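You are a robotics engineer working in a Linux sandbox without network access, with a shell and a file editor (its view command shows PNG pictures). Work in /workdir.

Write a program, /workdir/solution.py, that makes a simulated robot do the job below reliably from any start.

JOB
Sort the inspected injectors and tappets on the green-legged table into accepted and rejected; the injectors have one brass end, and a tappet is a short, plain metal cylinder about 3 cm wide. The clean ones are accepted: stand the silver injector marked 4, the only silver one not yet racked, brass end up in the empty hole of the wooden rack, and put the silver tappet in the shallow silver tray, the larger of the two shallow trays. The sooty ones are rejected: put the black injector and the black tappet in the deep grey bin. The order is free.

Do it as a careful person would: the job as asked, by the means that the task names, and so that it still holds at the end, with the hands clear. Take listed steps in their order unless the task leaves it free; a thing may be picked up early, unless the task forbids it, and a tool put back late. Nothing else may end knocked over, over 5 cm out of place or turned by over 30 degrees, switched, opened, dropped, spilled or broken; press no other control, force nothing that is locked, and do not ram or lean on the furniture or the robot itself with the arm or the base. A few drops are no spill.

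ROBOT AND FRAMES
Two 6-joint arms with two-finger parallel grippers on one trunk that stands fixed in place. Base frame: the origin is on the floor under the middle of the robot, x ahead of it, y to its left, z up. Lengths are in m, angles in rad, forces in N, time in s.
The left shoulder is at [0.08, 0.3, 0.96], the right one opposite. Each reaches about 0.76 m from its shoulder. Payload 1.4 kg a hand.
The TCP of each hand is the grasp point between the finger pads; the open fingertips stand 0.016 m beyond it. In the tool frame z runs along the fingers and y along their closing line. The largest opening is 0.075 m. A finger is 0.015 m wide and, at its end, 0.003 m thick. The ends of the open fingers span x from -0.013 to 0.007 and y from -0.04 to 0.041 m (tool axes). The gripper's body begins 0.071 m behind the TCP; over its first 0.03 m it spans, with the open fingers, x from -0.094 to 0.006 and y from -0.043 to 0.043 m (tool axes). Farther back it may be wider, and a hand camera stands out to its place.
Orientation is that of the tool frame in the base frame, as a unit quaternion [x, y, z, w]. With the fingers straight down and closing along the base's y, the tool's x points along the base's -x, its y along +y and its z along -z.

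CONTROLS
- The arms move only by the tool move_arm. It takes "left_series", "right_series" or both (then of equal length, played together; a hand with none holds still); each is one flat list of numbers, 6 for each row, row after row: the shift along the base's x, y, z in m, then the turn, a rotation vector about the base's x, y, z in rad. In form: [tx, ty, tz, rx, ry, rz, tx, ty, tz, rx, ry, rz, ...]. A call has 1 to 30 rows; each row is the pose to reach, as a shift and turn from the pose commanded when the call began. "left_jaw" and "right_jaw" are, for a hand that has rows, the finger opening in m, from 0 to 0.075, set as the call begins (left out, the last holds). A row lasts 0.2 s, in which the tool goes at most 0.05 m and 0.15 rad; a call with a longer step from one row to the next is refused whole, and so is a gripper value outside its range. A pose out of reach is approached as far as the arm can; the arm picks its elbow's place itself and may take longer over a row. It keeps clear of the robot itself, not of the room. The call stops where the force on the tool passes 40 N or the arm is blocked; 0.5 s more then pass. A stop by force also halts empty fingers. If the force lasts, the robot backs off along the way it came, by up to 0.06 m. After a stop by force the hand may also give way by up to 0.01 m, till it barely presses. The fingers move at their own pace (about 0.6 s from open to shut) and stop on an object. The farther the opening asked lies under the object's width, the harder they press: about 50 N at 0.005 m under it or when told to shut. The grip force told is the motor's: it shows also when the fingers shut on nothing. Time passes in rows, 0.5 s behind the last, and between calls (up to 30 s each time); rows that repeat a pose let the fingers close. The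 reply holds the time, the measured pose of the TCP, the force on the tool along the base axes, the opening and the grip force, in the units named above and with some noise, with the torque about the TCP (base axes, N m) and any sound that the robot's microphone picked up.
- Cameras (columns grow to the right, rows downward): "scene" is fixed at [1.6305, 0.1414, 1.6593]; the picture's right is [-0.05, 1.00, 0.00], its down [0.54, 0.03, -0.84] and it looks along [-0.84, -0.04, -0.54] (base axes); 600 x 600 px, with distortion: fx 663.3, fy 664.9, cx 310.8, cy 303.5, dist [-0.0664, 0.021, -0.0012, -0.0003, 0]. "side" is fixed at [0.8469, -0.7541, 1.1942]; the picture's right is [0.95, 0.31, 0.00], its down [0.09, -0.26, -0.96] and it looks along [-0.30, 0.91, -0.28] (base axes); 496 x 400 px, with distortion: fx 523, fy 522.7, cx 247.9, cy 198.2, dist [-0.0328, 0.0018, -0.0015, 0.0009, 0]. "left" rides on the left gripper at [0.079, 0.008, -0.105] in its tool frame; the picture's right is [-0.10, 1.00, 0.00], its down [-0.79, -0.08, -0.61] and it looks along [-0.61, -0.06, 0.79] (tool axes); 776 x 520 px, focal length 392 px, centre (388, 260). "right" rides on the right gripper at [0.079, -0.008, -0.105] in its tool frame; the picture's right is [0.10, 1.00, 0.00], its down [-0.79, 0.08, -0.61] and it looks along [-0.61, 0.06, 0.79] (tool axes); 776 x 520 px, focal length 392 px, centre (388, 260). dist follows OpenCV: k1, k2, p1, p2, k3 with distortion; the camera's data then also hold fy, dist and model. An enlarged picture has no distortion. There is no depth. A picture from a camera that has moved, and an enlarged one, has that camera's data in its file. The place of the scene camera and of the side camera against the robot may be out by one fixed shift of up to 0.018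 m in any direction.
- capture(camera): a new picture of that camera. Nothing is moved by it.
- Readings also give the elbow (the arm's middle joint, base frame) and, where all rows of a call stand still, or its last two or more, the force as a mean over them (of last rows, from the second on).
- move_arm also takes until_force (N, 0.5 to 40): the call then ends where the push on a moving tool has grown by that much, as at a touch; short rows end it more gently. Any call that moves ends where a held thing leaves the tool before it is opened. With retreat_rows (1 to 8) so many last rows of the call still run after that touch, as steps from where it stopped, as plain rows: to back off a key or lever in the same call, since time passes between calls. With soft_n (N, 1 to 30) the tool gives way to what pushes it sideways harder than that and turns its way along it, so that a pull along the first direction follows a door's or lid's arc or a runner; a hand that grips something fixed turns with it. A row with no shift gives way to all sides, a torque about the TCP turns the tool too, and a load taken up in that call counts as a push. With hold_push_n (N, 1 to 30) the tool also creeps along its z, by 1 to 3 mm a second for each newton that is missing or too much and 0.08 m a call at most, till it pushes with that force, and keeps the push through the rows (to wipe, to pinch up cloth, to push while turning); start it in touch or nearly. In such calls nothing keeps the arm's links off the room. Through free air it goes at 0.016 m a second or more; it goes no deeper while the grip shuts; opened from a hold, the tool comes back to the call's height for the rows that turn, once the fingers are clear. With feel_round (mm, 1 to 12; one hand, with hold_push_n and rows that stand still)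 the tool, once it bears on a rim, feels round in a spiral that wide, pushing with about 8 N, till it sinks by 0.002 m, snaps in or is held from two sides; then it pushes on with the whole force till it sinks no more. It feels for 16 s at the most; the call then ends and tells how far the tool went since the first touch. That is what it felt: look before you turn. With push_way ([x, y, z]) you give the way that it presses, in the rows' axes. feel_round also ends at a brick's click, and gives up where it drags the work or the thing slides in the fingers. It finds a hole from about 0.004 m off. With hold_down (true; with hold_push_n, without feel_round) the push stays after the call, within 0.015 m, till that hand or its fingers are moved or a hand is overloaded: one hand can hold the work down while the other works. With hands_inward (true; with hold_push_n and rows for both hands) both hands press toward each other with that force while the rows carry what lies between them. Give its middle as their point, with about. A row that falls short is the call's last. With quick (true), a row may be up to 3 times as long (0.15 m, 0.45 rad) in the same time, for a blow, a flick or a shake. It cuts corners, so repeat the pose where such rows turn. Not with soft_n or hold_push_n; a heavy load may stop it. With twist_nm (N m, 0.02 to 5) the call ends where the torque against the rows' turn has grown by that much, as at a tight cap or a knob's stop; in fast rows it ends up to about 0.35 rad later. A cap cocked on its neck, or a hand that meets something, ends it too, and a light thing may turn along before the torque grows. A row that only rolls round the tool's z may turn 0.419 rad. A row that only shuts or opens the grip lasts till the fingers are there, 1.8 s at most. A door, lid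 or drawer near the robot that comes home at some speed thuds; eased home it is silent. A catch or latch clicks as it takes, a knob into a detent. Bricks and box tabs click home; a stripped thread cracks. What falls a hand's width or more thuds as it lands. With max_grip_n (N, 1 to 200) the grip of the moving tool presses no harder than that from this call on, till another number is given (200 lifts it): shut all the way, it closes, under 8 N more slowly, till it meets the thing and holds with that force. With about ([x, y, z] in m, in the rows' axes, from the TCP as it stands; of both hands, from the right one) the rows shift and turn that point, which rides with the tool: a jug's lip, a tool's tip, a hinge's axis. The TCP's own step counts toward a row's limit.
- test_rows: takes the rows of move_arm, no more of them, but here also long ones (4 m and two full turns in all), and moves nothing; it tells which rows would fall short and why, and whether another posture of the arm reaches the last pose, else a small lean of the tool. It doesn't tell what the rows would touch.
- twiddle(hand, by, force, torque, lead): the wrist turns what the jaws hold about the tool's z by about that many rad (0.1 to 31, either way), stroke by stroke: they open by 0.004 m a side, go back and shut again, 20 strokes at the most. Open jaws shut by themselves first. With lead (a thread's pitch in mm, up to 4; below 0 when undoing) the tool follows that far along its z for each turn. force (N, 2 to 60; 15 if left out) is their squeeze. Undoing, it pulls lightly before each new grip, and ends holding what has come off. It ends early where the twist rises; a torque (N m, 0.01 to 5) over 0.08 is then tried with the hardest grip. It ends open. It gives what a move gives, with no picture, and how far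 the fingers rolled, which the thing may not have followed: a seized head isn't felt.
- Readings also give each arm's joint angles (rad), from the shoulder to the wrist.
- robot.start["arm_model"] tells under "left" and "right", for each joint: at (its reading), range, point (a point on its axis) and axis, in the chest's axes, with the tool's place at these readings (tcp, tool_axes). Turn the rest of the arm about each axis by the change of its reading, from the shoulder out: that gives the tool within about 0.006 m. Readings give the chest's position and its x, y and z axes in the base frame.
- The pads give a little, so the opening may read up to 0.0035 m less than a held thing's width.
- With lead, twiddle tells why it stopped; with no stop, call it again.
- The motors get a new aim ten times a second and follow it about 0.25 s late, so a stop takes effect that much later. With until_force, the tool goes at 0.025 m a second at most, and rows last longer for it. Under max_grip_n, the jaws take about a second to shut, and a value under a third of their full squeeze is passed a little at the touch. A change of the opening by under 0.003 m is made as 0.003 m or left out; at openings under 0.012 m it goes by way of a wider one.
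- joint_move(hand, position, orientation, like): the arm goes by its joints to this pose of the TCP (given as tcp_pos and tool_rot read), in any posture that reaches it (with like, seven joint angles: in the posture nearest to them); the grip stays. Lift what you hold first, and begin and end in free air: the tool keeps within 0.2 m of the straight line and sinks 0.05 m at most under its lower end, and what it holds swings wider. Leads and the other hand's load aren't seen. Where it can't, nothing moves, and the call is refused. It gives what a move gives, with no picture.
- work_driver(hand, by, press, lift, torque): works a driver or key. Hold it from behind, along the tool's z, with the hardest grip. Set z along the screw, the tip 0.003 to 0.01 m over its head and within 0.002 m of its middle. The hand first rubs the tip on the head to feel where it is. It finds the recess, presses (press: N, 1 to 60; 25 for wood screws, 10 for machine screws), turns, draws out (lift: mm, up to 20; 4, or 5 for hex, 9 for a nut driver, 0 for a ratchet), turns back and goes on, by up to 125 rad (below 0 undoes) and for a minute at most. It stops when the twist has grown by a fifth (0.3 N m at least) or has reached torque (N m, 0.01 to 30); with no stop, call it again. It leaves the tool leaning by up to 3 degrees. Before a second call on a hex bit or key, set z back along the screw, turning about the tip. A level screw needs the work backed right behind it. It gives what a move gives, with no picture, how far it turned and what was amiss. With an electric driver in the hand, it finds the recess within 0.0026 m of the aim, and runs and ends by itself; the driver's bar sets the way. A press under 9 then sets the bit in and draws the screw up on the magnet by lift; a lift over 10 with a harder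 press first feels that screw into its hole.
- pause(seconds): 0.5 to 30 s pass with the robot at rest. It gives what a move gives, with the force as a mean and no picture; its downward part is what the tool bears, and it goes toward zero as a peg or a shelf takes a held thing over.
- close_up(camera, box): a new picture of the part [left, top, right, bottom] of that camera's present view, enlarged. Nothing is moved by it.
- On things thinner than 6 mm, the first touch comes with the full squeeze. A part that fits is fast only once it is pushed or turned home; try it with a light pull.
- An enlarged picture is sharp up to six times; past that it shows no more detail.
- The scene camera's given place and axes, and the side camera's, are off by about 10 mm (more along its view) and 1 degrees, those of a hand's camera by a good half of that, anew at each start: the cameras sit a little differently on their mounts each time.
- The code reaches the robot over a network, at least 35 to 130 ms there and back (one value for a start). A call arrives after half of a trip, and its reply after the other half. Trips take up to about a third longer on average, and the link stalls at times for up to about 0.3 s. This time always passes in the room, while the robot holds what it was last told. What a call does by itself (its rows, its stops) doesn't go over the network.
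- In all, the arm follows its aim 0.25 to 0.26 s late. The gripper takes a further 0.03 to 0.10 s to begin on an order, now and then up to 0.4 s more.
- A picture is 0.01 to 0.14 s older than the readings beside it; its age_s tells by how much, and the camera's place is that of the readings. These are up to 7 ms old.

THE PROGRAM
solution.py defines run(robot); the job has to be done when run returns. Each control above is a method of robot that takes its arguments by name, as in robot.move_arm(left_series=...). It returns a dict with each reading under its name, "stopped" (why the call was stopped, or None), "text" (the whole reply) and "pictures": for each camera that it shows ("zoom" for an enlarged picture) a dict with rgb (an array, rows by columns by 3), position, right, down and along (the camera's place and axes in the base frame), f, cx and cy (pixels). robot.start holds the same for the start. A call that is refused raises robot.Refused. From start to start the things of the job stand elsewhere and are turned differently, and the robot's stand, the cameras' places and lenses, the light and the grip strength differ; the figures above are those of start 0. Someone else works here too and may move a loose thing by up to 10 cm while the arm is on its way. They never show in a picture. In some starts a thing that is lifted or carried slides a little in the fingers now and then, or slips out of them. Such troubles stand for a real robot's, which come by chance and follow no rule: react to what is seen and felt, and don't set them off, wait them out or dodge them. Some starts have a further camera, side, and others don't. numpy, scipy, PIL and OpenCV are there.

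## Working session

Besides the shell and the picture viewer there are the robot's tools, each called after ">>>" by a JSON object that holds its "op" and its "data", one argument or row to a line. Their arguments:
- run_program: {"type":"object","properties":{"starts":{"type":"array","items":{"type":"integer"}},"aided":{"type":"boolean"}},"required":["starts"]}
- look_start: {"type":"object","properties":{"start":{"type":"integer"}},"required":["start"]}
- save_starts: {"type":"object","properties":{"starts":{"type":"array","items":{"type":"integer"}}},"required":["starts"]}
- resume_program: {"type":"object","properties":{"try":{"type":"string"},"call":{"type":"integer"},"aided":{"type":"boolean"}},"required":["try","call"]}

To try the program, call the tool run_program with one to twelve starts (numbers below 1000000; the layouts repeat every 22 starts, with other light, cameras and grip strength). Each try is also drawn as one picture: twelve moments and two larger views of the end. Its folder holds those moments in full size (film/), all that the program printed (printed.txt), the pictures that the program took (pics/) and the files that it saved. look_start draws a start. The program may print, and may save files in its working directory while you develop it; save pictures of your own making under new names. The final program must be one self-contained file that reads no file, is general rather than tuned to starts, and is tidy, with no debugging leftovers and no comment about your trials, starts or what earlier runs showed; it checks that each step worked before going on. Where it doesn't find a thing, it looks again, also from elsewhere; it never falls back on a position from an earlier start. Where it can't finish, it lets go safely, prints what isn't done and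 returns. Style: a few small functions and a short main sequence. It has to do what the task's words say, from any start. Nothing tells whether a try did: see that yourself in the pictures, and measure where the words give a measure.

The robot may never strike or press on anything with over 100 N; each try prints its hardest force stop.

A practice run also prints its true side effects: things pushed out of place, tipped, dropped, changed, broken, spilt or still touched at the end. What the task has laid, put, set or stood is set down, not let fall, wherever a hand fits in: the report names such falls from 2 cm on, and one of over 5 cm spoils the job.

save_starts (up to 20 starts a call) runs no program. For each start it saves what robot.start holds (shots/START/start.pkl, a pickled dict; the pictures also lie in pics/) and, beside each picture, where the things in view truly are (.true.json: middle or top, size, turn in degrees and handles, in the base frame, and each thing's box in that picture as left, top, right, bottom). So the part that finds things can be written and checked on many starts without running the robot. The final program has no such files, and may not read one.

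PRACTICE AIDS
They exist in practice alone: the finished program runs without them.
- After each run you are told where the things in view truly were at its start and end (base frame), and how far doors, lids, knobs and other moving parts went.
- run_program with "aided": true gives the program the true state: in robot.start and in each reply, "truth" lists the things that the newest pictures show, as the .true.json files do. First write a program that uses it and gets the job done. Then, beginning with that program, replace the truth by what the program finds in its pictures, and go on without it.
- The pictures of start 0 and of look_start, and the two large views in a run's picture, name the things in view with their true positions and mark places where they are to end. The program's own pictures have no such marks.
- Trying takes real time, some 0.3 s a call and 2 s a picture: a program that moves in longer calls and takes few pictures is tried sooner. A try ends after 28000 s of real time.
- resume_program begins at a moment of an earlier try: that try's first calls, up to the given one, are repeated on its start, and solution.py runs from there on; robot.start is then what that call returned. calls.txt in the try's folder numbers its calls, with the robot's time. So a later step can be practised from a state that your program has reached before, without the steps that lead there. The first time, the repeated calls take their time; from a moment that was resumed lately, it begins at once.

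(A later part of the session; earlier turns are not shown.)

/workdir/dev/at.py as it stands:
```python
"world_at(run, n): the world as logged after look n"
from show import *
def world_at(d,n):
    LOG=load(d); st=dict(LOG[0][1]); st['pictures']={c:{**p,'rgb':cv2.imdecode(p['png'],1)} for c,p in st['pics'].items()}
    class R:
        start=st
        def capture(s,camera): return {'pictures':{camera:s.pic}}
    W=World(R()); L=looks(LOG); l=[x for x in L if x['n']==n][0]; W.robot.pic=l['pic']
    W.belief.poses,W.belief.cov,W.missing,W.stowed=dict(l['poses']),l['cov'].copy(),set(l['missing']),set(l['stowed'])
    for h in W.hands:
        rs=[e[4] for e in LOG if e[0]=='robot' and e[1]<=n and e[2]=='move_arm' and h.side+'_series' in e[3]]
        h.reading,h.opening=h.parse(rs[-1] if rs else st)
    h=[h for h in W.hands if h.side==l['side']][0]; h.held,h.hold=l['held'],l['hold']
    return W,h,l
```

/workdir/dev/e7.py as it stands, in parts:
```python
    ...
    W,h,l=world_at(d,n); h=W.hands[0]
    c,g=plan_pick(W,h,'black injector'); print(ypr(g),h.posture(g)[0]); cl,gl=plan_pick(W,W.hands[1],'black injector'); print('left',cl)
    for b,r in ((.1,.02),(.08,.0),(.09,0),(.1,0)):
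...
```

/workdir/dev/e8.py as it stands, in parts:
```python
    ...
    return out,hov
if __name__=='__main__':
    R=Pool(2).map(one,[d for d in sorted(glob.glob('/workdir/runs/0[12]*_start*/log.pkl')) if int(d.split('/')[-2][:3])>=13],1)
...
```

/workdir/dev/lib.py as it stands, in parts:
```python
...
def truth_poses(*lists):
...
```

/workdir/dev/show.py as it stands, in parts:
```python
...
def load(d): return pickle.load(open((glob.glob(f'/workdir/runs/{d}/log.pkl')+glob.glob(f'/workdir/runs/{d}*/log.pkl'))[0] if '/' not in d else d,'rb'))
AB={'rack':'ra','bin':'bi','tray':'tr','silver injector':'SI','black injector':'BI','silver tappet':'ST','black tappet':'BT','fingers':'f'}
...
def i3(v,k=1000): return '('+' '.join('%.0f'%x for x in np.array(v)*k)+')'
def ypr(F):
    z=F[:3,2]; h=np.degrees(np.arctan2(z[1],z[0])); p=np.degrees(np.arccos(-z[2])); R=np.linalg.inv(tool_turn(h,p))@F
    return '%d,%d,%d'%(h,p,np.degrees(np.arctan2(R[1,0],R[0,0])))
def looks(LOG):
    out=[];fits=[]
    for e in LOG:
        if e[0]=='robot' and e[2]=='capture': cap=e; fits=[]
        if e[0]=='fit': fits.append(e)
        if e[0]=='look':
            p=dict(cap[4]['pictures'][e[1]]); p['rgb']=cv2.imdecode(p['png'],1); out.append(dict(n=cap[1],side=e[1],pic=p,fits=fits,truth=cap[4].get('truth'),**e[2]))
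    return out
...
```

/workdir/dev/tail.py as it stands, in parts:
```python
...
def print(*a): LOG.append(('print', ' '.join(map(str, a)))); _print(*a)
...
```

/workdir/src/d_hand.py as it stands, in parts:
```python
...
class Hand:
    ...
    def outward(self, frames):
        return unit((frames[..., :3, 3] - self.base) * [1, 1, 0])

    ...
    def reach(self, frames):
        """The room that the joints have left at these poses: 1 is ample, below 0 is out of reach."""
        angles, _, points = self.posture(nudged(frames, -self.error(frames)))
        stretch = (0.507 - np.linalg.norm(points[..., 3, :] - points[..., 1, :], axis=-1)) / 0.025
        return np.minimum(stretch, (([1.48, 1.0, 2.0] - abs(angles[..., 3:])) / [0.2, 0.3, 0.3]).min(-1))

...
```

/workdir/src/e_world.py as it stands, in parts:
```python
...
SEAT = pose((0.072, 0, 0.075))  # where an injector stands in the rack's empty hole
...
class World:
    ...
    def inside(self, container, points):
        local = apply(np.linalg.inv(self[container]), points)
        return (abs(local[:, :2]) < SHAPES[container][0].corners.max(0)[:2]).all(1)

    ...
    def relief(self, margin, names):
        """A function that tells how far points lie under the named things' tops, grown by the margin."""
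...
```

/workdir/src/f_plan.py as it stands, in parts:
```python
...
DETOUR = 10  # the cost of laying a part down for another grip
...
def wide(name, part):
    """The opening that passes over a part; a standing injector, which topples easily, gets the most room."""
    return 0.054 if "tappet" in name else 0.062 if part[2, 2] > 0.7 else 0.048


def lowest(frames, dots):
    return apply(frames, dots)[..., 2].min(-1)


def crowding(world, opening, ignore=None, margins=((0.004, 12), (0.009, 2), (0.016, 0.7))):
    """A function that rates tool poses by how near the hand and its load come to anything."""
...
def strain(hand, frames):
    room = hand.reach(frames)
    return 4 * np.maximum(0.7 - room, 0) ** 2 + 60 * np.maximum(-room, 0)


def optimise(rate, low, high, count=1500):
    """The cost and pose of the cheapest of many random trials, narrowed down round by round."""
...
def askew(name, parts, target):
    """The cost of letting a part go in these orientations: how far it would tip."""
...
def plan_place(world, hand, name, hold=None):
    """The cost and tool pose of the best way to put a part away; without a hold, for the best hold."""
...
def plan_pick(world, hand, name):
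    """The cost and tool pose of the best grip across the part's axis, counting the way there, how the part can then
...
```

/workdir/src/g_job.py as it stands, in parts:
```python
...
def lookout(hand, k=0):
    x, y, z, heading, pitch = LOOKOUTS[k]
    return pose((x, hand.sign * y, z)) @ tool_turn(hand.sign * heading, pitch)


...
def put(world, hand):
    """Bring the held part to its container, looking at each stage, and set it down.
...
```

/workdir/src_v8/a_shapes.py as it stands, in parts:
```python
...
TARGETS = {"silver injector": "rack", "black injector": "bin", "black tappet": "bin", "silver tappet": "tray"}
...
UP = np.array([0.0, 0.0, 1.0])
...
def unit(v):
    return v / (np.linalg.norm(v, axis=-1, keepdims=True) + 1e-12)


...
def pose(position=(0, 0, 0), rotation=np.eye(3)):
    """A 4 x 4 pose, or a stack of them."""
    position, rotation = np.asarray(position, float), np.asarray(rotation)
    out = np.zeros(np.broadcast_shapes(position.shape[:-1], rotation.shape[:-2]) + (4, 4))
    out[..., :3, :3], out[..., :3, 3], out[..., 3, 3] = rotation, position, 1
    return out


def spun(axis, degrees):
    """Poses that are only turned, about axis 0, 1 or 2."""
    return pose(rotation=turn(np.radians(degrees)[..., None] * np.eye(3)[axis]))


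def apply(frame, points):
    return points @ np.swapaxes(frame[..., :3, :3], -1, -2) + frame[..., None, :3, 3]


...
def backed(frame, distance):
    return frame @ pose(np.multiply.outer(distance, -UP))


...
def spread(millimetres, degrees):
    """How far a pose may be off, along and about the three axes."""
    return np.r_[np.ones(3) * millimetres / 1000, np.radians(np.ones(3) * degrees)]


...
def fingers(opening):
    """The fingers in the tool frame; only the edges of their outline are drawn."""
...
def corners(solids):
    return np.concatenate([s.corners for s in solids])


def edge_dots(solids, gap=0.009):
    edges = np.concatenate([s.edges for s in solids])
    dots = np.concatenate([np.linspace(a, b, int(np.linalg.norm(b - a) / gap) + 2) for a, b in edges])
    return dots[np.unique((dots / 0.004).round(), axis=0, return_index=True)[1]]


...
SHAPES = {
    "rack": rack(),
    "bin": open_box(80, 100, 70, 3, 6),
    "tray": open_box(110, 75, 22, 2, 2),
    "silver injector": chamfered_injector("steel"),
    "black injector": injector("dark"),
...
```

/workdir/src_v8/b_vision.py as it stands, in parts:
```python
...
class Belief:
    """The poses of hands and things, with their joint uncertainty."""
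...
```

```bash
cd /workdir/dev; python show.py 026_start298 v 20 113 | cut -c1-150
```

```text
20 r (528 -64 938) d(-3 1 -1) 0.6 ra53/656 bi53/354 tr58/270 SI61/350 
21    go (560 -61 928) 10,67,0 err (2.2 1.5 2.0) F (-5 -4 -0) w62.0
22 r (562 -60 929) d(0 0 -0) 0.1 ra56/684 bi59/388 tr61/211 SI65/416 
23    go (580 -57 919) 10,67,0 err (-0.5 0.3 -0.6) F (-6 -1 -1) w62.0
24 r (580 -57 919) d(0 -0 0) 0.1 ra54/709 bi61/478 tr56/185 SI62/463 
25   jaw 0.0 -> 0.03 49.9 
26    go (580 -57 939) 11,67,0 err (-5.4 -3.5 -17.5) F (0 0 -4) w30.0
27    go (580 -57 939) 11,67,0 err (-1.2 -0.1 -1.2) F (2 1 -4) w30.0
28    go (580 -57 949) 11,67,0 err (3.4 0.9 7.0) F (-0 0 -3) w21.2
29 r (583 -56 953) d(-0 0 -2) 0.2 ra49/879 bi36/213 tr74/114 hold(-0.3 -0.0 -0.3) a-112.7 m19,20,22/418 
29 == put ['right']
29    plan_place r SI 5.2 (676 -24 925) 5,67,0
29    plan_place r SI 5.1 (676 -24 925) 5,65,0
30    go (583 -56 1015) 11,68,0 err (0.5 0.3 -4.5) F (0 -0 -4) w12.0
31    go (676 -24 1015) 6,68,0 err (0.4 -0.1 -1.4) F (-14 -9 -5) w12.0
32    go (676 -24 1005) 6,68,0 err (-0.3 1.1 4.9) F (-8 -6 -3) w12.0
33 r (667 -23 1007) d(-9 -0 -3) 0.8 ra49/408 bi53/248 tr5/12 hold(-0.3 -0.0 -0.3) a-112.7 m17,19,21/366 
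34    go (676 -24 983) 5,67,0 err (0.5 0.1 -4.6) F (-5 -3 -2) w12.0
35    go (676 -24 983) 5,67,0 err (0.6 -0.3 4.3) F (-0 -0 -3) w12.0
36    go (676 -24 983) 5,67,0 err (-0.4 0.8 -0.5) F (14 8 -0) w12.0
37 r (675 -21 979) d(-1 2 -3) 0.7 ra43/736 bi65/310 hold(-0.3 -0.0 -0.3) a-112.7 m12,22,21/367 
38    go (677 -24 958) 5,67,0 err (4.2 2.3 16.6) F (4 3 2) w12.0
39    go (677 -24 958) 5,67,0 err (4.2 1.9 15.4) F (-7 -3 -1) w12.0
40 PRINT the right arm does not get to its place
40 == put ['right']
40    plan_place r SI 7.2 (677 -24 925) 0,67,0
40    plan_place r SI 6.4 (677 -23 925) 10,63,0
41    go (682 -21 1005) 7,71,1 err (0.1 -0.3 -10.1) F (7 4 -4) w12.0
42    go (682 -21 1005) 7,71,1 err (-0.4 -0.1 -0.4) F (-0 -0 -4) w12.0
43    go (677 -24 1005) 3,70,1 err (1.0 1.5 4.1) F (-3 -1 -4) w12.0
44 r (680 -25 1009) d(2 -2 0) 0.8 ra48/299 bi55/134 hold(-0.3 -0.0 -0.3) a-112.7 m10,18,19/366 
45    go (677 -24 983) 0,67,0 err (-0.5 -0.5 6.6) F (-14 -9 -4) w12.0
46    go (677 -24 983) 0,67,0 err (0.6 -0.2 2.1) F (-7 -5 -3) w12.0
47 r (675 -25 986) d(-2 -1 1) 0.6 ra49/494 bi62/312 tr68/9 hold(-0.3 -0.0 -0.3) a-112.7 m11,20,22/366 
48    go (676 -24 958) 0,67,0 err (3.7 2.4 16.8) F (7 4 4) w12.0
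49    go (676 -24 958) 0,67,0 err (5.6 -0.2 15.3) F (-4 -2 1) w12.0
50 PRINT the right arm does not get to its place
50 == put ['right']
50    plan_place r SI 6.7 (676 -24 925) 0,68,0
50    plan_place r SI 6.4 (676 -23 925) 8,65,-1
51    go (682 -25 1000) 2,72,2 err (-2.7 -0.7 -15.1) F (10 7 -2) w12.0
52    go (682 -25 1000) 2,72,2 err (-1.5 -1.0 -3.3) F (7 3 -3) w12.0
53    go (676 -24 1005) 4,71,0 err (0.5 2.1 3.3) F (9 5 -2) w12.0
54 r (678 -21 1008) d(1 1 0) 0.2 ra49/317 bi66/144 hold(-0.3 -0.0 -0.3) a-112.7 m3,19,21/366 
55    go (676 -24 983) 0,68,0 err (2.1 -1.2 8.0) F (-2 -2 -2) w12.0
56    go (676 -24 983) 0,68,0 err (1.6 -1.2 4.3) F (-6 -4 -3) w12.0
57    go (676 -24 983) 0,68,0 err (-0.3 -0.1 -1.2) F (0 -1 -1) w12.0
58 r (675 -26 982) d(-0 -2 -0) 0.2 ra46/588 bi70/310 hold(-0.3 -0.0 -0.3) a-112.7 m11,17,23/366 
59    go (676 -24 958) 0,68,0 err (5.1 1.8 15.9) F (6 4 5) w12.0
60    go (676 -24 958) 0,68,0 err (5.3 0.6 14.8) F (6 4 5) w12.0
61 PRINT the right arm does not get to its place
61 == put ['right']
61    plan_place r SI 8.1 (676 -24 925) -1,67,0
61    plan_place r SI 6.7 (676 -24 925) 6,65,-1
62    go (681 -23 1004) 2,72,0 err (-2.8 -1.3 -19.0) F (7 4 -4) w12.0
63    go (681 -23 1004) 2,72,0 err (-1.8 1.1 -2.7) F (1 -0 -4) w12.0
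64 r (680 -22 1001) d(0 0 -0) 0.1 ra41/329 bi71/245 hold(-0.3 -0.0 -0.3) a-112.7 m3,20,23/366 
65    go (676 -25 983) -1,67,0 err (2.5 0.2 11.2) F (-14 -10 -5) w12.0
66    go (676 -25 983) -1,67,0 err (0.5 0.0 4.2) F (-8 -6 -3) w12.0
67 PRINT the silver injector slipped out of the fingers
68   jaw 0.04 -> 0.0396 0.0 
69    go (675 -24 1030) 4,72,1 err (-1.3 1.2 4.0) F (14 7 3) w39.6
70    go (460 -160 1110) 8,35,0 err (-1.0 -2.0 7.0) F (-7 -2 -7) w39.6
71 r (466 -158 1123) d(7 3 5) 1.4 ra55/479 bi63/502 tr65/338 
71    plan_place r SI 5.6 (677 -23 925) 4,67,0
71    plan_pick r SI 7.2 (670 -23 944) 46,67,0
71    plan_place l SI 6.6 (677 -23 925) -5,74,0
71    plan_pick l SI 24.6 (670 -23 944) -13,74,0
71 == pick ['right', 'silver injector']
72   jaw 0.062 -> 0.0616 0.1 
73    go (606 -90 1002) 46,67,0 err (-0.0 -0.3 -3.1) F (-7 -1 -1) w61.6
74 r (607 -93 1000) d(1 -2 1) 0.7 ra46/412 bi61/422 tr55/254 SI48/215 ST60/83 
75    go (635 -59 965) 46,67,0 err (-0.2 -0.7 -0.1) F (-6 -2 -0) w61.6
76 r (637 -61 964) d(3 -2 -1) 0.4 ra56/493 bi68/597 tr56/223 SI50/249 
77    go (656 -36 952) 46,67,0 err (0.7 1.1 0.0) F (-8 -4 -1) w61.6
78 r (655 -32 951) d(-2 2 -1) 0.2 ra55/522 bi59/248 tr54/226 SI39/279 
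79    go (671 -20 944) 46,67,0 err (0.3 -0.0 0.0) F (-9 -3 0) w61.6
80 r (669 -18 943) d(-2 2 -1) 0.1 ra43/513 bi60/299 tr44/224 SI38/272 BI3/106 MISS BI
81    go (671 -19 944) 46,67,0 err (-0.4 -1.4 -1.9) F (-5 -2 -2) w61.6
82   jaw 0.0 -> 0.0264 50.2 
83    go (671 -20 963) 46,67,0 err (-1.9 -2.5 -9.7) F (-4 -1 -4) w26.4
84    go (671 -20 963) 46,67,0 err (-0.9 0.8 -1.9) F (5 1 -4) w26.4
85    go (671 -20 973) 46,67,0 err (-1.0 -1.7 -8.0) F (-0 0 -4) w26.4
86 r (670 -22 961) d(-0 -0 -4) 1.2 ra46/533 bi46/514 tr49/247 hold(-1.6 0.1 -1.7) a-114.3 m23,46,53/380 MISS BI
86 == put ['right']
86    plan_place r SI 6.4 (679 -20 923) 8,65,0
86    plan_place r SI 5.5 (678 -20 925) 7,69,-1
87    go (670 -22 991) 46,66,0 err (0.6 1.6 2.4) F (-10 -4 -5) w26.4
88    go (679 -20 1003) 10,67,0 err (-1.1 1.0 -1.3) F (-14 -8 -5) w26.4
89 r (677 -19 1004) d(-1 -0 2) 0.4 ra47/542 bi52/189 tr41/8 hold(-1.6 0.1 -1.7) a-114.3 m48,50,46/418 MISS BI
90    go (679 -20 981) 8,65,0 err (-0.2 -1.0 2.4) F (-6 -3 -1) w26.4
91 r (678 -19 983) d(-1 2 -0) 0.3 ra41/725 bi58/310 tr44/18 hold(-1.6 0.1 -1.7) a-114.3 m57,56,51/418 MISS BI
92    go (679 -20 956) 8,65,0 err (-2.2 1.1 -5.9) F (2 0 -0) w26.4
93    go (679 -20 956) 8,65,0 err (0.6 0.5 2.8) F (-7 -2 -4) w26.4
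94 r (681 -19 958) d(1 1 -1) 0.3 ra49/920 bi57/525 hold(-1.6 0.1 -1.7) a-114.3 m58,58,53/397 MISS BI
95    go (678 -21 951) 8,65,0 err (-1.1 -0.6 -2.5) F (7 4 -1) w26.4
96    go (678 -21 951) 8,65,0 err (-0.3 -0.7 1.5) F (-6 -3 -3) w26.4
97 r (679 -22 953) d(1 -0 0) 0.1 ra58/902 bi53/598 hold(-1.6 0.1 -1.7) a-114.3 m60,59,54/384 MISS BI
98    go (678 -21 948) 7,65,0 err (-0.3 1.5 1.2) F (8 4 -2) w26.4
99    go (678 -21 948) 7,65,0 err (0.6 -1.2 1.9) F (5 3 -1) w26.4
100    go (678 -21 948) 7,65,0 err (0.2 0.2 0.8) F (8 6 -1) w26.4
101    go (678 -21 931) 7,65,0 err (2.3 0.8 8.2) F (-4 -3 2) w26.4
102    go (678 -21 931) 7,65,0 err (2.4 0.9 8.3) F (-5 -2 0) w26.4
103    go (678 -21 931) 7,65,0 err (2.2 1.0 8.1) F (-2 -0 1) w26.4
105 r (682 -21 942) d(1 -1 2) 0.3 ra59/941 bi43/510 hold(-1.6 0.1 -1.7) a-114.3 m56,57,50/311 MISS BI
106    go (680 -20 951) 7,65,0 err (-0.6 -0.5 -7.7) F (-5 -3 -2) w26.4
107    go (680 -20 951) 7,65,0 err (0.1 -0.5 1.8) F (-4 -2 -4) w26.4
108 r (680 -21 951) d(-0 -1 -2) 0.2 ra56/906 bi52/625 hold(-1.6 0.1 -1.7) a-114.3 m60,62,54/384 MISS BI
109    go (679 -19 948) 7,65,0 err (0.4 0.2 1.3) F (-0 -2 -3) w26.4
110    go (679 -19 931) 7,65,0 err (0.1 -1.1 0.2) F (2 2 1) w26.4
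111    go (680 -20 923) 7,65,0 err (-1.1 -0.0 -1.8) F (0 -0 0) w26.4
112   jaw 0.04 -> 0.0404 0.0 
113    go (683 -18 978) 7,67,0 err (2.4 0.1 12.4) F (-1 -1 -2) w40.4
```

```bash
cd /workdir/dev; python show.py 026_start307 v 82 175 | grep -v ' l ' | cut -c1-130
```

```text
82 r (683 -244 966) d(2 -1 1) 0.3 ra27/13 bi50/927 BI37/194 
82    plan_place r BT 3.3 (725 -159 885) 11,55,5
82    plan_pick r BT 4.1 (658 -407 868) -14,47,0
82 == pick ['right', 'black tappet']
83   jaw 0.054 -> 0.0539 0.1 
84    go (587 -389 970) -14,47,0 err (1.7 0.8 0.9) F (6 0 1) w53.9
85    go (587 -389 956) -14,47,0 err (-1.4 0.2 1.4) F (0 1 1) w53.9
86 r (584 -387 960) d(-1 2 3) 0.8 bi61/739 BT79/123 
87    go (620 -398 905) -14,47,0 err (-1.2 0.3 -1.6) F (-5 1 1) w53.9
88 r (617 -395 902) d(-1 2 -1) 0.2 bi39/521 BT1/138 
88 PRINT the black tappet is not where it was
88    plan_place r BT 3.8 (720 -162 887) 7,54,5
89    go (617 -395 1030) -14,46,0 err (0.9 -0.3 0.4) F (-12 2 -5) w53.9
90    go (460 -160 1110) 8,35,0 err (2.5 0.1 1.6) F (0 -2 -0) w53.9
90 == pick ['left', 'silver tappet']
91   jaw 0.054 -> 0.0539 0.0 
92    go (498 248 956) -4,46,0 err (-2.5 0.7 -2.1) F (1 -0 3) w53.9
94    go (531 244 905) -4,46,0 err (-3.0 -0.3 -1.2) F (-4 1 1) w53.9
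96    go (557 242 883) -4,46,0 err (1.6 -0.3 0.4) F (-5 1 0) w53.9
98    go (573 241 868) -4,46,0 err (0.9 0.6 1.1) F (-5 2 1) w53.9
100   jaw 0.0 -> 0.0298 53.9 
101    go (576 242 890) -4,47,0 err (-2.4 0.2 -4.3) F (2 1 -3) w29.8
102    go (586 242 900) -4,47,0 err (-0.2 0.5 1.0) F (-5 0 0) w29.8
103 == put ['left']
104    go (708 231 954) -5,54,1 err (0.1 -0.9 -3.1) F (-10 -1 -2) w29.8
106    go (707 231 914) -4,49,1 err (0.5 0.4 1.0) F (-9 0 -1) w29.8
108    go (706 231 874) -5,49,1 err (0.6 0.1 1.7) F (8 -1 -1) w29.8
109   jaw 0.04 -> 0.0397 0.0 
110    go (706 230 926) -5,49,1 err (1.7 1.4 1.2) F (-3 -1 -2) w39.7
111    go (649 230 948) -17,38,34 err (-1.6 2.0 -0.5) F (8 -0 0) w39.7
112    plan_place r BT 3.9 (720 -162 887) 6,53,4
113    go (647 235 1030) -13,46,36 err (0.7 -0.2 6.4) F (8 -1 2) w39.7
114    go (460 160 1110) -8,35,0 err (2.3 -0.3 4.2) F (3 -0 2) w39.7
114 == pick ['right', 'black tappet']
115   jaw 0.054 -> 0.0539 0.0 
116    go (648 -281 959) -36,57,0 err (-1.4 1.1 -2.0) F (-7 -2 -1) w53.9
117 r (650 -278 955) d(3 2 -2) 0.3 bi73/652 
118    go (679 -304 895) -36,57,0 err (-1.4 -1.3 2.7) F (-7 -1 1) w53.9
119 r (678 -305 898) d(-0 0 -0) 0.1 bi47/538 
120    go (701 -320 878) -36,57,0 err (6.2 2.7 16.3) F (-10 0 3) w54.2
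121    go (701 -320 878) -36,57,0 err (6.8 2.8 15.5) F (-0 2 7) w54.2
122 PRINT the right arm does not get to its place
122    plan_place r BT 3.2 (725 -161 885) 10,56,6
122 == pick ['right', 'black tappet']
123   jaw 0.054 -> 0.0539 0.0 
124    go (709 -317 965) -32,61,3 err (-0.8 -1.1 -8.2) F (-5 -0 -3) w53.9
125    go (709 -317 965) -32,61,3 err (-0.3 -0.8 -2.1) F (1 -0 -3) w53.9
126    go (634 -327 962) -2,56,0 err (1.7 -0.2 3.5) F (10 -0 -1) w53.9
127 r (632 -323 962) d(-3 4 -3) 1.0 bi57/722 BT3/128 MISS BT
127 PRINT the black tappet is not where it was
128    go (632 -323 1030) -3,56,0 err (-1.1 -1.2 0.7) F (-2 2 -2) w53.9
129    go (460 -160 1110) 8,35,0 err (0.8 0.7 -1.4) F (-2 -1 -2) w53.9
130 r (458 -164 1110) d(-2 -4 1) 0.8 ra46/472 bi37/559 tr56/419 SI28/101 BI39/50 ST17/97 BT14/41 
130    plan_place r BT 3.5 (723 -163 885) 10,55,4
130 == pick ['right', 'black tappet']
131   jaw 0.054 -> 0.0539 0.1 
132    go (627 -347 957) 14,52,0 err (-3.3 0.4 0.4) F (-8 2 -2) w53.9
133 r (615 -345 961) d(-9 2 3) 1.4 ra22/103 bi53/1014 SI38/139 BT35/120 
134    go (657 -338 900) 14,52,0 err (0.8 -1.4 1.9) F (-8 0 -1) w53.9
135 r (655 -343 902) d(-3 -4 -0) 0.8 bi33/539 SI8/24 BT49/138 
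136    go (683 -332 880) 14,52,0 err (1.7 -4.9 2.3) F (-14 1 -1) w53.9
137    go (683 -332 880) 14,52,0 err (1.2 -3.4 2.0) F (-5 -2 1) w53.9
138    go (683 -332 880) 14,52,0 err (1.2 -3.1 1.5) F (1 -3 3) w53.9
139    go (683 -332 880) 14,52,0 err (2.4 -2.9 2.3) F (12 -4 1) w53.6
140    go (683 -332 880) 14,52,0 err (1.9 -2.9 1.4) F (7 -3 2) w53.9
142 r (687 -343 879) d(3 -8 -2) 1.0 bi18/467 BT63/162 
143    go (700 -327 867) 14,52,0 err (4.0 -15.8 10.8) F (-13 -3 1) w53.9
144    go (700 -327 867) 14,52,0 err (5.0 -10.6 8.1) F (-14 -3 4) w53.6
145 PRINT the right arm does not get to its place
145    plan_place r BT 5.8 (722 -162 889) 16,57,9
145 == pick ['right', 'black tappet']
146   jaw 0.054 -> 0.0539 0.1 
147    go (705 -339 964) 9,59,-2 err (-1.0 11.1 -4.1) F (3 -2 -2) w53.9
148    go (705 -339 964) 9,59,-2 err (0.5 6.1 1.9) F (12 -1 0) w53.9
149    go (628 -284 961) -31,56,0 err (-0.5 -1.6 -0.3) F (-8 -2 -2) w53.9
150 r (619 -297 960) d(-9 -12 -1) 1.3 bi65/562 BT5/42 
150 PRINT the black tappet is not where it was
150    plan_place r BT 7.9 (722 -166 890) 12,60,6
150    plan_pick r BT 23.4 (689 -346 867) 31,51,0
150 == pick ['right', 'black tappet']
151   jaw 0.054 -> 0.0539 0.0 
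152    go (619 -297 970) -31,55,0 err (-0.7 0.6 -1.3) F (0 -0 -2) w53.9
153    go (622 -388 970) 31,51,0 err (0.7 -0.0 2.7) F (2 0 1) w53.9
154    go (622 -388 949) 31,51,0 err (-1.6 0.1 -0.5) F (7 -2 2) w53.9
155 r (612 -384 950) d(-8 3 1) 1.2 ra13/227 bi58/817 tr23/156 SI15/77 ST23/55 BT27/123 MISS ra
156    go (650 -368 901) 31,51,0 err (-0.5 -2.2 0.4) F (-8 1 -0) w53.9
157 r (647 -373 903) d(-2 -3 2) 0.8 ra19/140 bi33/625 tr16/45 SI35/62 ST5/29 BT29/138 MISS ra
158    go (671 -354 881) 31,51,0 err (2.1 1.0 1.7) F (-9 1 -0) w53.9
159 r (673 -352 882) d(-0 0 -0) 0.0 ra16/36 bi41/635 tr0/6 ST2/14 BT57/164 MISS ra
160    go (686 -344 867) 31,51,0 err (0.7 -2.3 1.0) F (-13 1 -0) w53.9
161    go (686 -344 867) 31,51,0 err (1.2 -2.4 0.0) F (-15 1 -1) w53.9
162    go (686 -344 867) 31,51,0 err (1.0 -2.3 0.4) F (-3 -1 1) w53.9
163    go (686 -344 867) 31,51,0 err (0.8 -1.6 0.6) F (2 -3 -0) w53.9
164 r (687 -347 867) d(-0 -1 -1) 0.1 bi41/477 BT67/177 MISS ra
165    go (686 -344 867) 31,51,0 err (-0.0 -2.6 -0.9) F (-17 2 -0) w53.9
166    go (686 -344 867) 31,51,0 err (0.4 -2.2 1.2) F (5 -2 1) w53.9
167    go (686 -344 867) 31,51,0 err (0.2 -2.3 0.7) F (-15 -0 -0) w53.9
168    go (686 -344 867) 31,51,0 err (1.1 -1.1 0.2) F (-15 0 -0) w53.9
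169   jaw 0.0 -> 0.0288 53.6 
170    go (688 -335 887) 31,53,0 err (-5.9 1.4 -12.4) F (-1 -0 -3) w28.8
171    go (688 -335 887) 31,53,0 err (-4.4 1.5 -9.2) F (-12 2 -1) w28.8
173    go (688 -335 897) 31,53,0 err (-4.0 3.3 1.9) F (10 -2 -0) w28.8
174 r (683 -332 897) d(-1 -0 -1) 0.3 ra13/37 bi40/818 SI0/16 hold(6.9 -0.0 -3.2) a-126.0 m49,59,56/174 MISS ra
174 == put ['right']
174    plan_place r BT 11.1 (715 -173 894) 12,60,6
174    plan_place r BT 10.6 (721 -174 897) 6,63,3
175    go (683 -332 967) 22,60,-4 err (-2.5 4.6 -2.6) F (6 -1 -0) w28.8
```

```bash
cd /workdir/dev; python show.py 026_start307 s 88 116 | grep ' l ' | cut -c1-130;  python show.py 026_start307 p 3 600 112 117 119 127 130 133 135 142 150 && echo ok; python - <<'E'
from show import *
L=load('026_start307')
for e in L:
    if e[0]=='robot': n=e[1]
    if e[0]=='plan' and e[1]=='plan_pick' and n>88 and e[3]=='black tappet' and e[4][1] is not None: print(n,e[2],'%.1f'%e[4][0],i3(e[4][1][:3,3]),ypr(e[4][1]))
for l in looks(L):
    if l['n']>85: print(l['n'],l['side'][0],i3(l['poses']['black tappet'][:3,3]),i3(l['poses']['bin'][:3,3]),end=' | ')
E
```

```text
88    plan_place l ST 0.1 (706 255 871) -2,48,0
88    plan_pick l ST 0.1 (571 242 868) -4,46,0
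93 l (495 249 953) d(-1 1 -1) 0.1 ra68/581 bi64/83 tr82/574 SI64/137 ST65/194 
95 l (530 246 903) d(2 2 -1) 0.2 ra72/597 bi51/22 tr78/549 SI65/173 ST64/218 
97 l (559 243 883) d(1 1 -0) 0.1 ra71/428 bi71/23 tr77/591 SI74/61 ST65/257 
99 l (574 242 869) d(0 0 -0) 0.1 ra76/279 bi62/14 tr63/568 ST66/291 
103 l (585 241 901) d(-1 -1 -0) 0.3 ra72/545 bi79/23 tr74/711 SI40/11 hold(8.0 -0.0 3.7) a-129.1 m59,64,68/287 
103    plan_place l ST 0.1 (708 231 874) -5,49,1
103    plan_place l ST 0.1 (708 226 871) -9,48,0
105 l (707 226 951) d(-1 -4 -0) 0.4 ra42/67 tr77/513 hold(8.0 -0.0 3.7) a-129.1 m63,64,64/287 
107 l (709 231 916) d(2 -1 0) 0.6 ra62/37 tr76/796 hold(8.0 -0.0 3.7) a-129.1 m64,66,64/287 
112 l (647 235 947) d(-0 3 -1) 1.3 ra53/180 bi51/25 tr66/806 ST57/229 
ok
112 right 64.9 (716 -331 866) -36,57,0
112 left 687.8 (716 -331 876) -44,70,-179
122 right 66.4 (716 -331 866) -2,56,0
122 left 687.9 (716 -331 876) -44,70,-179
130 right 65.2 (704 -327 867) 14,52,0
130 left 636.9 (704 -327 876) -45,70,-179
145 right 68.2 (700 -327 866) -31,56,0
145 left 623.9 (700 -327 862) -39,88,0
150 right 23.4 (689 -346 867) 31,51,0
150 left 643.8 (689 -346 862) -43,89,0
86 r (658 -408 862) (717 -205 850) | 88 r (716 -332 862) (718 -205 850) | 93 l (716 -331 862) (718 -205 850) | 95 l (716 -332 862) (718 -205 850) | 97 l (716 -332 862) (718 -205 850) | 99 l (716 -332 862) (718 -205 850) | 103 l (716 -332 862) (718 -205 850) | 105 l (716 -332 862) (718 -205 850) | 107 l (716 -331 862) (718 -205 850) | 112 l (716 -331 862) (718 -204 850) | 117 r (716 -331 862) (718 -204 850) | 119 r (716 -331 862) (718 -204 850) | 127 r (716 -332 862) (717 -205 850) | 130 r (704 -327 862) (717 -206 850) | 133 r (699 -327 862) (718 -206 850) | 135 r (700 -327 862) (718 -206 850) | 142 r (700 -327 862) (718 -206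 850) | 150 r (689 -346 862) (717 -206 850) | 155 r (686 -345 863) (718 -206 850) | 157 r (686 -345 863) (718 -206 850) | 159 r (686 -344 863) (718 -206 850) | 164 r (686 -344 863) (718 -206 850) | 174 r (686 -344 863) (718 -206 850) | 177 r (686 -344 863) (718 -206 850) | 181 r (686 -344 863) (718 -206 850) | 188 r (709 -174 868) (718 -205 850) | 
```

View /workdir/out/m.png

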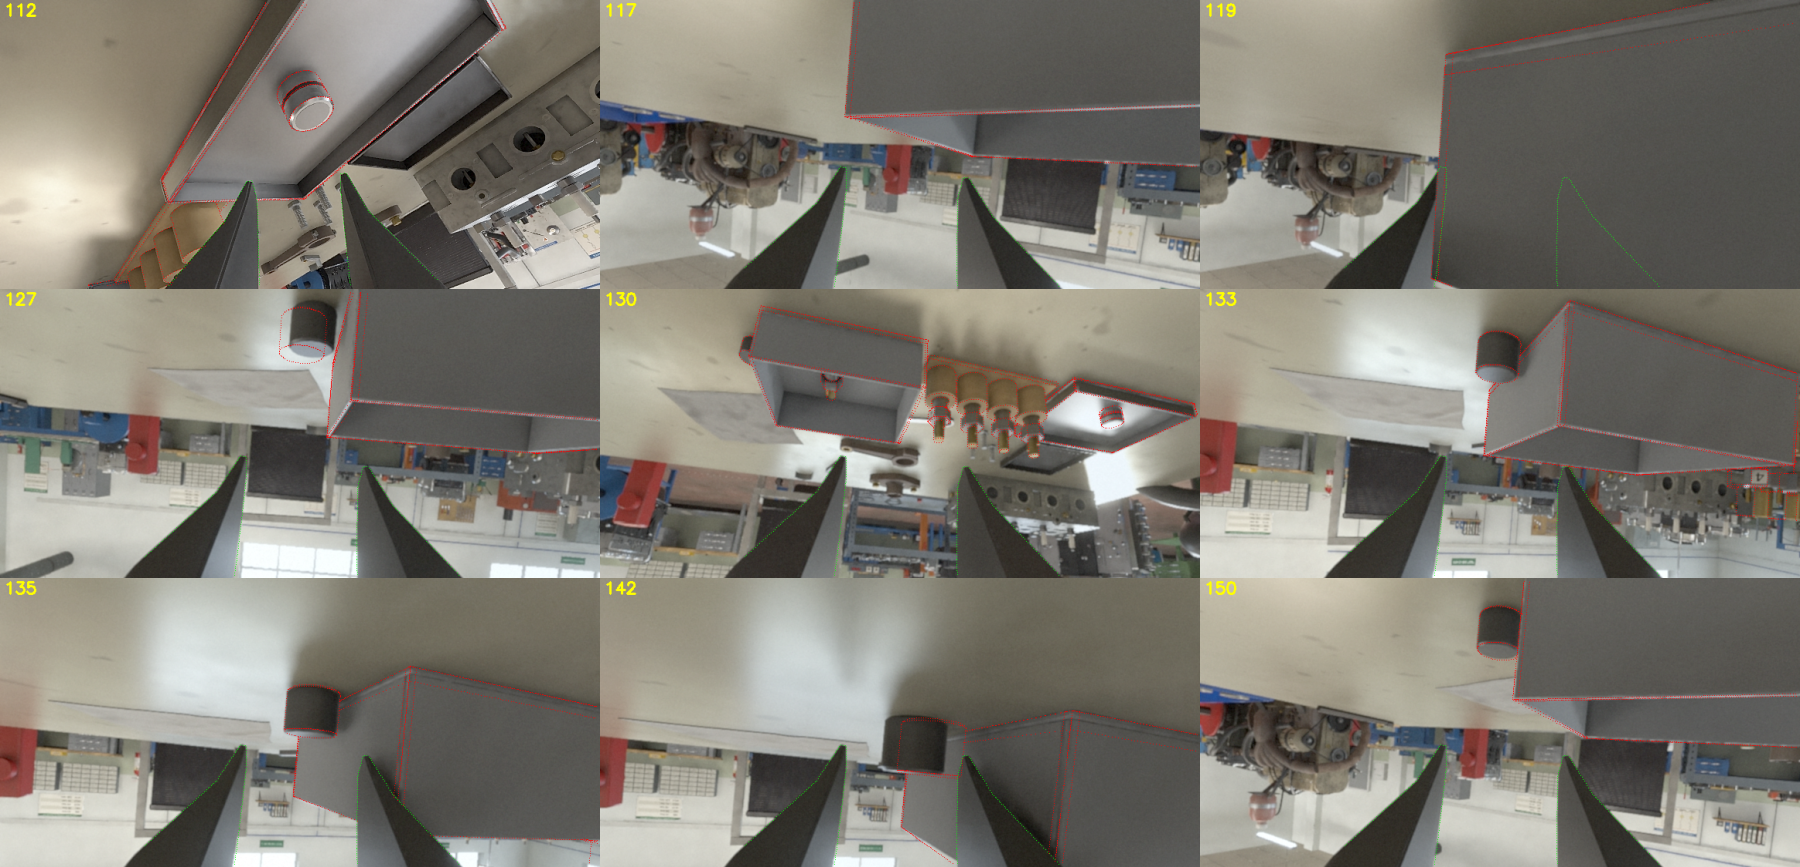

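View /workdir/runs/026_start307/film.png

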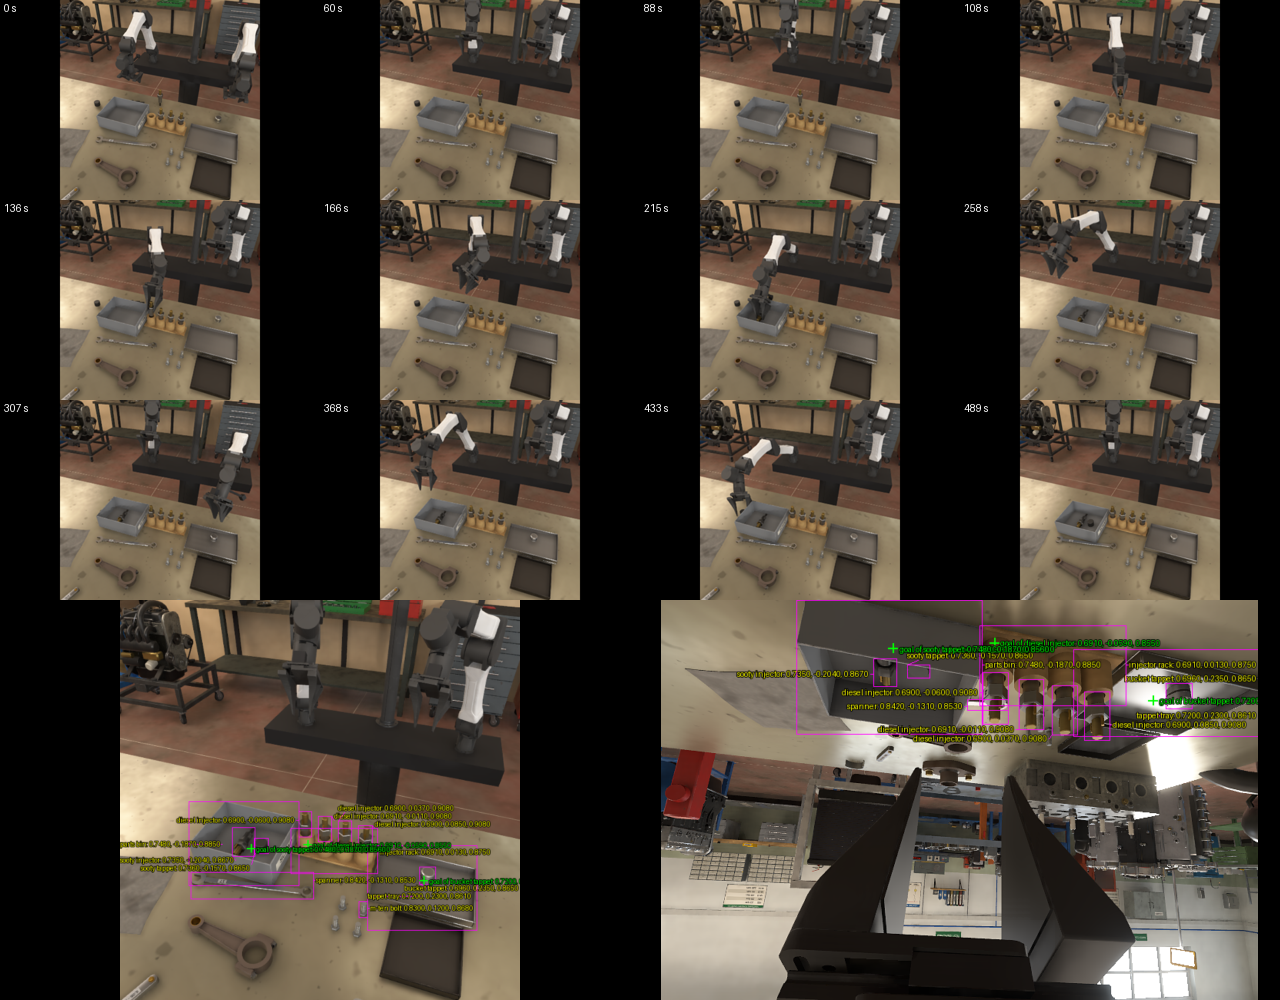

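```bash
cd /workdir; cd dev; cat > e9.py <<'E'
from show import *
for d in sorted(glob.glob('/workdir/runs/0[012]*_start*/log.pkl')):
    if int(d.split('/')[-2][:3])<8 or '009_' in d: continue
    L=load(d); last={}; touched=set()
    for e in L:
        if e[0]=='robot': n=e[1]
        if e[0]=='look':
            l=e[2]; touched.add(l['held'])
            for k in SHAPES:
                if k in l['poses'] and k not in l['missing'] and k not in touched:
                    p=l['poses'][k]
                    if k in last and np.linalg.norm((p-last[k])[:3,3])>.028: print(d.split('/')[-2],n,AB[k],i3(last[k][:2,3]),i3(p[:2,3]),'d %.0f'%(1000*np.linalg.norm((p-last[k])[:3,3])),'bin',i3(l['poses']['bin'][:2,3]))
                    last[k]=p
E
python e9.py; grep -c "not where it was" ../runs/02[23]_*/printed.txt | grep -v ':0' | wc -l; cat tab2.py | head -20
```

```text
008_start1 83 BT (549 -341) (600 -313) d 57 bin (720 -201)
008_start19 31 bi (813 302) (807 -166) d 468 bin (807 -166)
008_start19 43 SI (665 -56) (599 -225) d 190 bin (805 -167)
008_start19 51 SI (598 -220) (680 -46) d 200 bin (805 -167)
008_start19 51 BI (667 -56) (627 -206) d 165 bin (805 -167)
008_start19 53 BT (664 -325) (500 -379) d 173 bin (805 -167)
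008_start19 92 SI (681 -47) (600 -222) d 201 bin (805 -169)
008_start19 92 BT (500 -379) (664 -325) d 173 bin (805 -169)
008_start19 95 SI (600 -222) (668 -58) d 186 bin (805 -169)
008_start19 107 BI (628 -207) (599 -221) d 31 bin (805 -169)
008_start4 117 BT (590 -341) (675 -325) d 86 bin (711 -153)
010_start17 87 BT (536 -390) (584 -401) d 49 bin (716 -201)
010_start17 91 BT (584 -401) (627 -405) d 43 bin (716 -201)
010_start19 6 ra (720 33) (743 6) d 35 bin (770 -201)
010_start19 6 bi (762 -171) (770 -201) d 31 bin (770 -201)
010_start19 6 tr (729 259) (768 232) d 48 bin (770 -201)
010_start19 93 BI (566 -253) (576 -320) d 67 bin (756 -209)
010_start24 93 BT (578 -350) (512 -314) d 75 bin (701 -162)
010_start31 6 ra (673 87) (694 63) d 32 bin (723 -144)
010_start31 6 bi (718 -117) (723 -144) d 28 bin (723 -144)
010_start31 6 tr (679 312) (718 287) d 46 bin (723 -144)
011_start10 6 tr (755 255) (722 281) d 42 bin (723 -152)
011_start12 82 BT (550 -385) (628 -373) d 79 bin (704 -153)
012_start19 7 ra (727 33) (749 7) d 34 bin (775 -201)
012_start19 7 bi (767 -172) (775 -201) d 30 bin (775 -201)
012_start19 7 tr (738 258) (776 231) d 46 bin (775 -201)
012_start19 7 ST (627 279) (665 258) d 44 bin (775 -201)
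012_start5 6 tr (659 349) (700 332) d 44 bin (728 -204)
013_start102 83 BT (603 -320) (544 -292) d 65 bin (710 -156)
013_start106 11 BT (540 -166) (607 -405) d 248 bin (722 -195)
013_start107 8 tr (724 263) (748 244) d 31 bin (754 -187)
013_start107 51 bi (754 -187) (773 -241) d 56 bin (773 -241)
013_start109 6 tr (699 247) (726 229) d 32 bin (719 -203)
014_start115 6 tr (667 347) (699 333) d 35 bin (727 -203)
014_start116 6 tr (736 440) (709 452) d 30 bin (713 -103)
014_start119 6 ra (671 87) (695 61) d 35 bin (723 -146)
014_start119 6 bi (717 -116) (723 -146) d 31 bin (723 -146)
014_start119 6 tr (678 313) (722 287) d 51 bin (723 -146)
014_start120 6 ra (714 34) (695 57) d 30 bin (722 -149)
014_start120 6 tr (757 257) (722 284) d 44 bin (722 -149)
014_start129 6 ra (717 34) (741 5) d 37 bin (768 -202)
014_start129 6 bi (760 -170) (768 -202) d 33 bin (768 -202)
014_start129 6 tr (727 260) (769 232) d 50 bin (768 -202)
015_start131 6 tr (703 248) (726 230) d 29 bin (721 -202)
016_start137 6 tr (662 347) (699 331) d 40 bin (727 -204)
016_start138 6 tr (735 440) (704 456) d 35 bin (713 -98)
016_start139 130 BT (579 -261) (553 -353) d 95 bin (720 -148)
016_start140 75 BI (513 -77) (550 -131) d 66 bin (713 -141)
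024_start221 120 BT (547 -345) (581 -348) d 34 bin (719 -205)
025_start217 6 ra (721 31) (742 5) d 34 bin (769 -202)
025_start217 6 bi (761 -173) (769 -202) d 30 bin (769 -202)
025_start217 6 tr (734 257) (771 231) d 45 bin (769 -202)
025_start230 6 ra (715 27) (695 53) d 33 bin (721 -153)
025_start230 6 tr (761 248) (723 279) d 49 bin (721 -153)
026_start305 6 ra (714 37) (741 5) d 41 bin (768 -202)
026_start305 6 bi (759 -166) (768 -202) d 37 bin (768 -202)
026_start305 6 tr (722 262) (768 231) d 56 bin (768 -202)
026_start305 82 BI (575 -255) (582 -159) d 96 bin (764 -209)
026_start307 88 BT (658 -408) (716 -332) d 95 bin (718 -205)
5
import json
for s in range(40):
    t=json.load(open(f'shots/{s}/pics/000_scene.true.json'))['things']
    o={}
    for x in t:
        c=x.get('centre',x.get('top'))
        if x['name']=='diesel injector' and c[2]>0.905: continue
        o[x['name']]=(c,x['yaw'])
    f=lambda n:"%.3f %6.3f %4d"%(o[n][0][0],o[n][0][1],o[n][1]) if n in o else '-'*17
    print('%2d'%s,' | '.join(f(n) for n in ['diesel injector','injector rack','sooty injector','sooty tappet','parts bin','bucket tappet','tappet tray']), o['parts bin'][0][2])
```

```bash
cd /workdir/dev; cat > mc.py <<'E'
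"random co-worker moves on the 22 layouts -> worlds"
from at import *
_W,_,_=world_at('026_start299',[l['n'] for l in looks(load('026_start299'))][3])
def layout(s):
    T=[json.load(open(f))['things'] for f in glob.glob(f'/workdir/shots/{s}/pics/000_*.true.json')]
    return truth_poses(*T)
def world_of(P):
    W=copy.copy(_W); W.belief=Belief(SHAPES); W.missing=set(); W.tumbled=set(); W.stowed=set(); W.hands=[copy.copy(h) for h in _W.hands]
    for h in W.hands:
        h.world=W; h.vain_grips=[]; h.reading=lookout(h); W.belief.put(h.joints,pose(),np.ones(6)*.01); W.belief.put(h.side,h.reading,spread(1,1))
    for n,p in P.items(): W.belief.put(n,p,spread(1,1))
    return W
ORDER=list(TARGETS)
def case(k):
    r=np.random.default_rng(k); s=k%22; P=layout(s); name=r.choice(['black tappet']*4+['black injector']*2+['silver tappet','silver injector'])
    if len(P)<7: return None
    for n in ORDER[:ORDER.index(name)]:
        if n=='silver injector': P[n]=P['rack']@SEAT
        else: del P[n]
    W=world_of(P); rel=W.relief(.01,[n for n in P if n!=name])
    for _ in range(50):
        a,d=r.uniform(0,6.283),r.uniform(.05,.1); F=pose((d*np.cos(a),d*np.sin(a),0))@P[name]; D=apply(F,edge_dots(SHAPES[name])); D[:,2]=.85
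        if rel(D).max()<0 and D[:,0].min()>P['rack'][0,3]-.21+.01 and not any(W.inside(c,D).any() for c in ('bin','tray')): break
    P[name]=F
    return world_of(P),name
def one(k):
    c=case(k)
    if c is None: return None
    W,name=c; hs=[h for h in W.hands if h.sign*W[name][1,3]>-.12]
    pl=min([(*plan_pick(W,h,name),h.side) for h in hs],key=lambda p:p[0])
    return k,name,W[name],pl
if __name__=='__main__':
    from multiprocessing import Pool
    ks=[int(x) for x in sys.argv[1:]] or range(220)
    R=[r for r in Pool(2).map(one,ks,1) if r]
    for k,name,F,pl in R:
        if pl[0]>12 or len(ks)<100: print(k,k%22,AB[name],i3(F[:2,3]),pl[-1][0],'%.0f'%pl[0],ypr(pl[1]) if pl[1] is not None else '',pl[2:-1])
    print(len(R),np.percentile([r[3][0] for r in R],[25,50,75,85,90,95]))
E
time timeout 570 python mc.py
```

```text
12 12 BI (607 -196) r 31 65,34,-47 ()
19 19 BI (603 -299) r 13 9,49,-1 ()
63 19 BT (687 -351) r 13 26,46,0 ()
85 19 BI (592 -307) r 15 0,49,-17 ()
87 21 BI (605 -279) r 21 -61,47,2 ()
107 19 BT (620 -422) r 12 -20,47,0 ()
127 17 BI (603 -87) r 12 64,52,-26 ()
193 17 BI (546 34) r 18 82,47,0 ()
195 19 BT (602 -272) r 12 0,47,0 ()
220 [ 2.4  2.8  5.5  7.3  7.4 11.5]
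real	4m11.290s
user	7m31.435s
sys	0m14.764s
```

```bash
cd /workdir/dev; cat > e10.py <<'E'
from mc import *
def plan2(world,hand,name,opening):
    part=world[name]
    crowded, ground = crowding(world, opening, name), lowest(part, corners(SHAPES[name]))
    place_cost, place = plan_place(world, hand, name); info={}
    def grips(spin, slant, along, short, high):
        on_body = (along > 0.7) * ("injector" in name)
        frames = backed(part @ pose(-0.027 * np.outer(on_body, UP)) @ spun(2, spin) @ spun(1, slant), short)
        closing = frames[:, :3, 1]
        away = unit(UP - closing * closing[:, 2:])
        lift = high+np.maximum(ground + 0.002 - lowest(frames, corners(fingers(opening))), 0) / np.maximum(away[:, 2], 0.1)
        frames = pose(away * lift[:, None]) @ frames
        cost = (np.maximum(lift - 0.006, 0) / 0.003) ** 2 + (closing[:, 2] / 0.2) ** 2 + strain(hand, frames)+(short/.005)**2
        cost += np.minimum(askew(name, place @ np.linalg.inv(frames) @ part, TARGETS[name]), DETOUR)
        cost += np.cross(hand.outward(frames), frames[:, :3, 2])[:, 2] ** 2 + 1.5 * DETOUR * on_body
        cost += 4 * np.maximum(0.3 - hand.reach(backed(frames, 0.06)), 0)
        cr=np.max([crowded(backed(frames, d)) for d in (0, 0.025, 0.05)], 0); k=(cost+cr).argmin()
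        info.update(short=short[k]*1000,lift=lift[k]*1000,crowd=cr[k],reach=hand.reach(frames[k]))
        return frames, cost + cr
    cost, frame = optimise(grips, (0, 0, 0,0,0), (360, 360, 1,.012,.004), 2500)
    return '%.0f: %.0f+%.0f %s %s'%(opening*1000,cost,place_cost,ypr(frame),{k:round(float(v),1) for k,v in info.items()})
W,h,l=world_at('026_start307',112)
C=[(W,'black tappet')]+[case(k) for k in (12,63,87,193)]
for W,name in C:
    print(name,i3(W[name][:3,3]))
    for o in (wide(name,W[name]),.041): print('   ',plan2(W,W.hands[0],name,o))
E
python e10.py
```

```text
black tappet (716 -331 862)
    54: 60+4 -37,59,0 {'short': 1.0, 'lift': 6.0, 'crowd': 59.0, 'reach': 0.6}
    41: 59+4 -38,57,0 {'short': 2.6, 'lift': 5.3, 'crowd': 57.2, 'reach': 0.3}
black injector (607 -196 864)
    48: 18+3 -37,44,44 {'short': 11.6, 'lift': 10.9, 'crowd': 2.6, 'reach': 1.3}
    41: 13+3 -43,42,37 {'short': 10.4, 'lift': 8.5, 'crowd': 2.8, 'reach': 1.2}
black tappet (687 -351 862)
    54: 2+11 24,48,0 {'short': 1.6, 'lift': 6.4, 'crowd': 0.0, 'reach': 0.7}
    41: 2+11 10,48,0 {'short': 1.8, 'lift': 6.6, 'crowd': 0.1, 'reach': 1.3}
black injector (605 -279 864)
    48: 12+2 -45,54,25 {'short': 11.7, 'lift': 7.9, 'crowd': 2.8, 'reach': 0.8}
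    41: 8+2 -47,52,22 {'short': 8.2, 'lift': 7.2, 'crowd': 2.9, 'reach': 0.9}
black injector (546 34 864)
    48: 9+2 73,48,-12 {'short': 6.6, 'lift': 6.1, 'crowd': 6.3, 'reach': 1.5}
    41: 6+2 70,50,-18 {'short': 7.0, 'lift': 7.0, 'crowd': 1.8, 'reach': 1.5}
```

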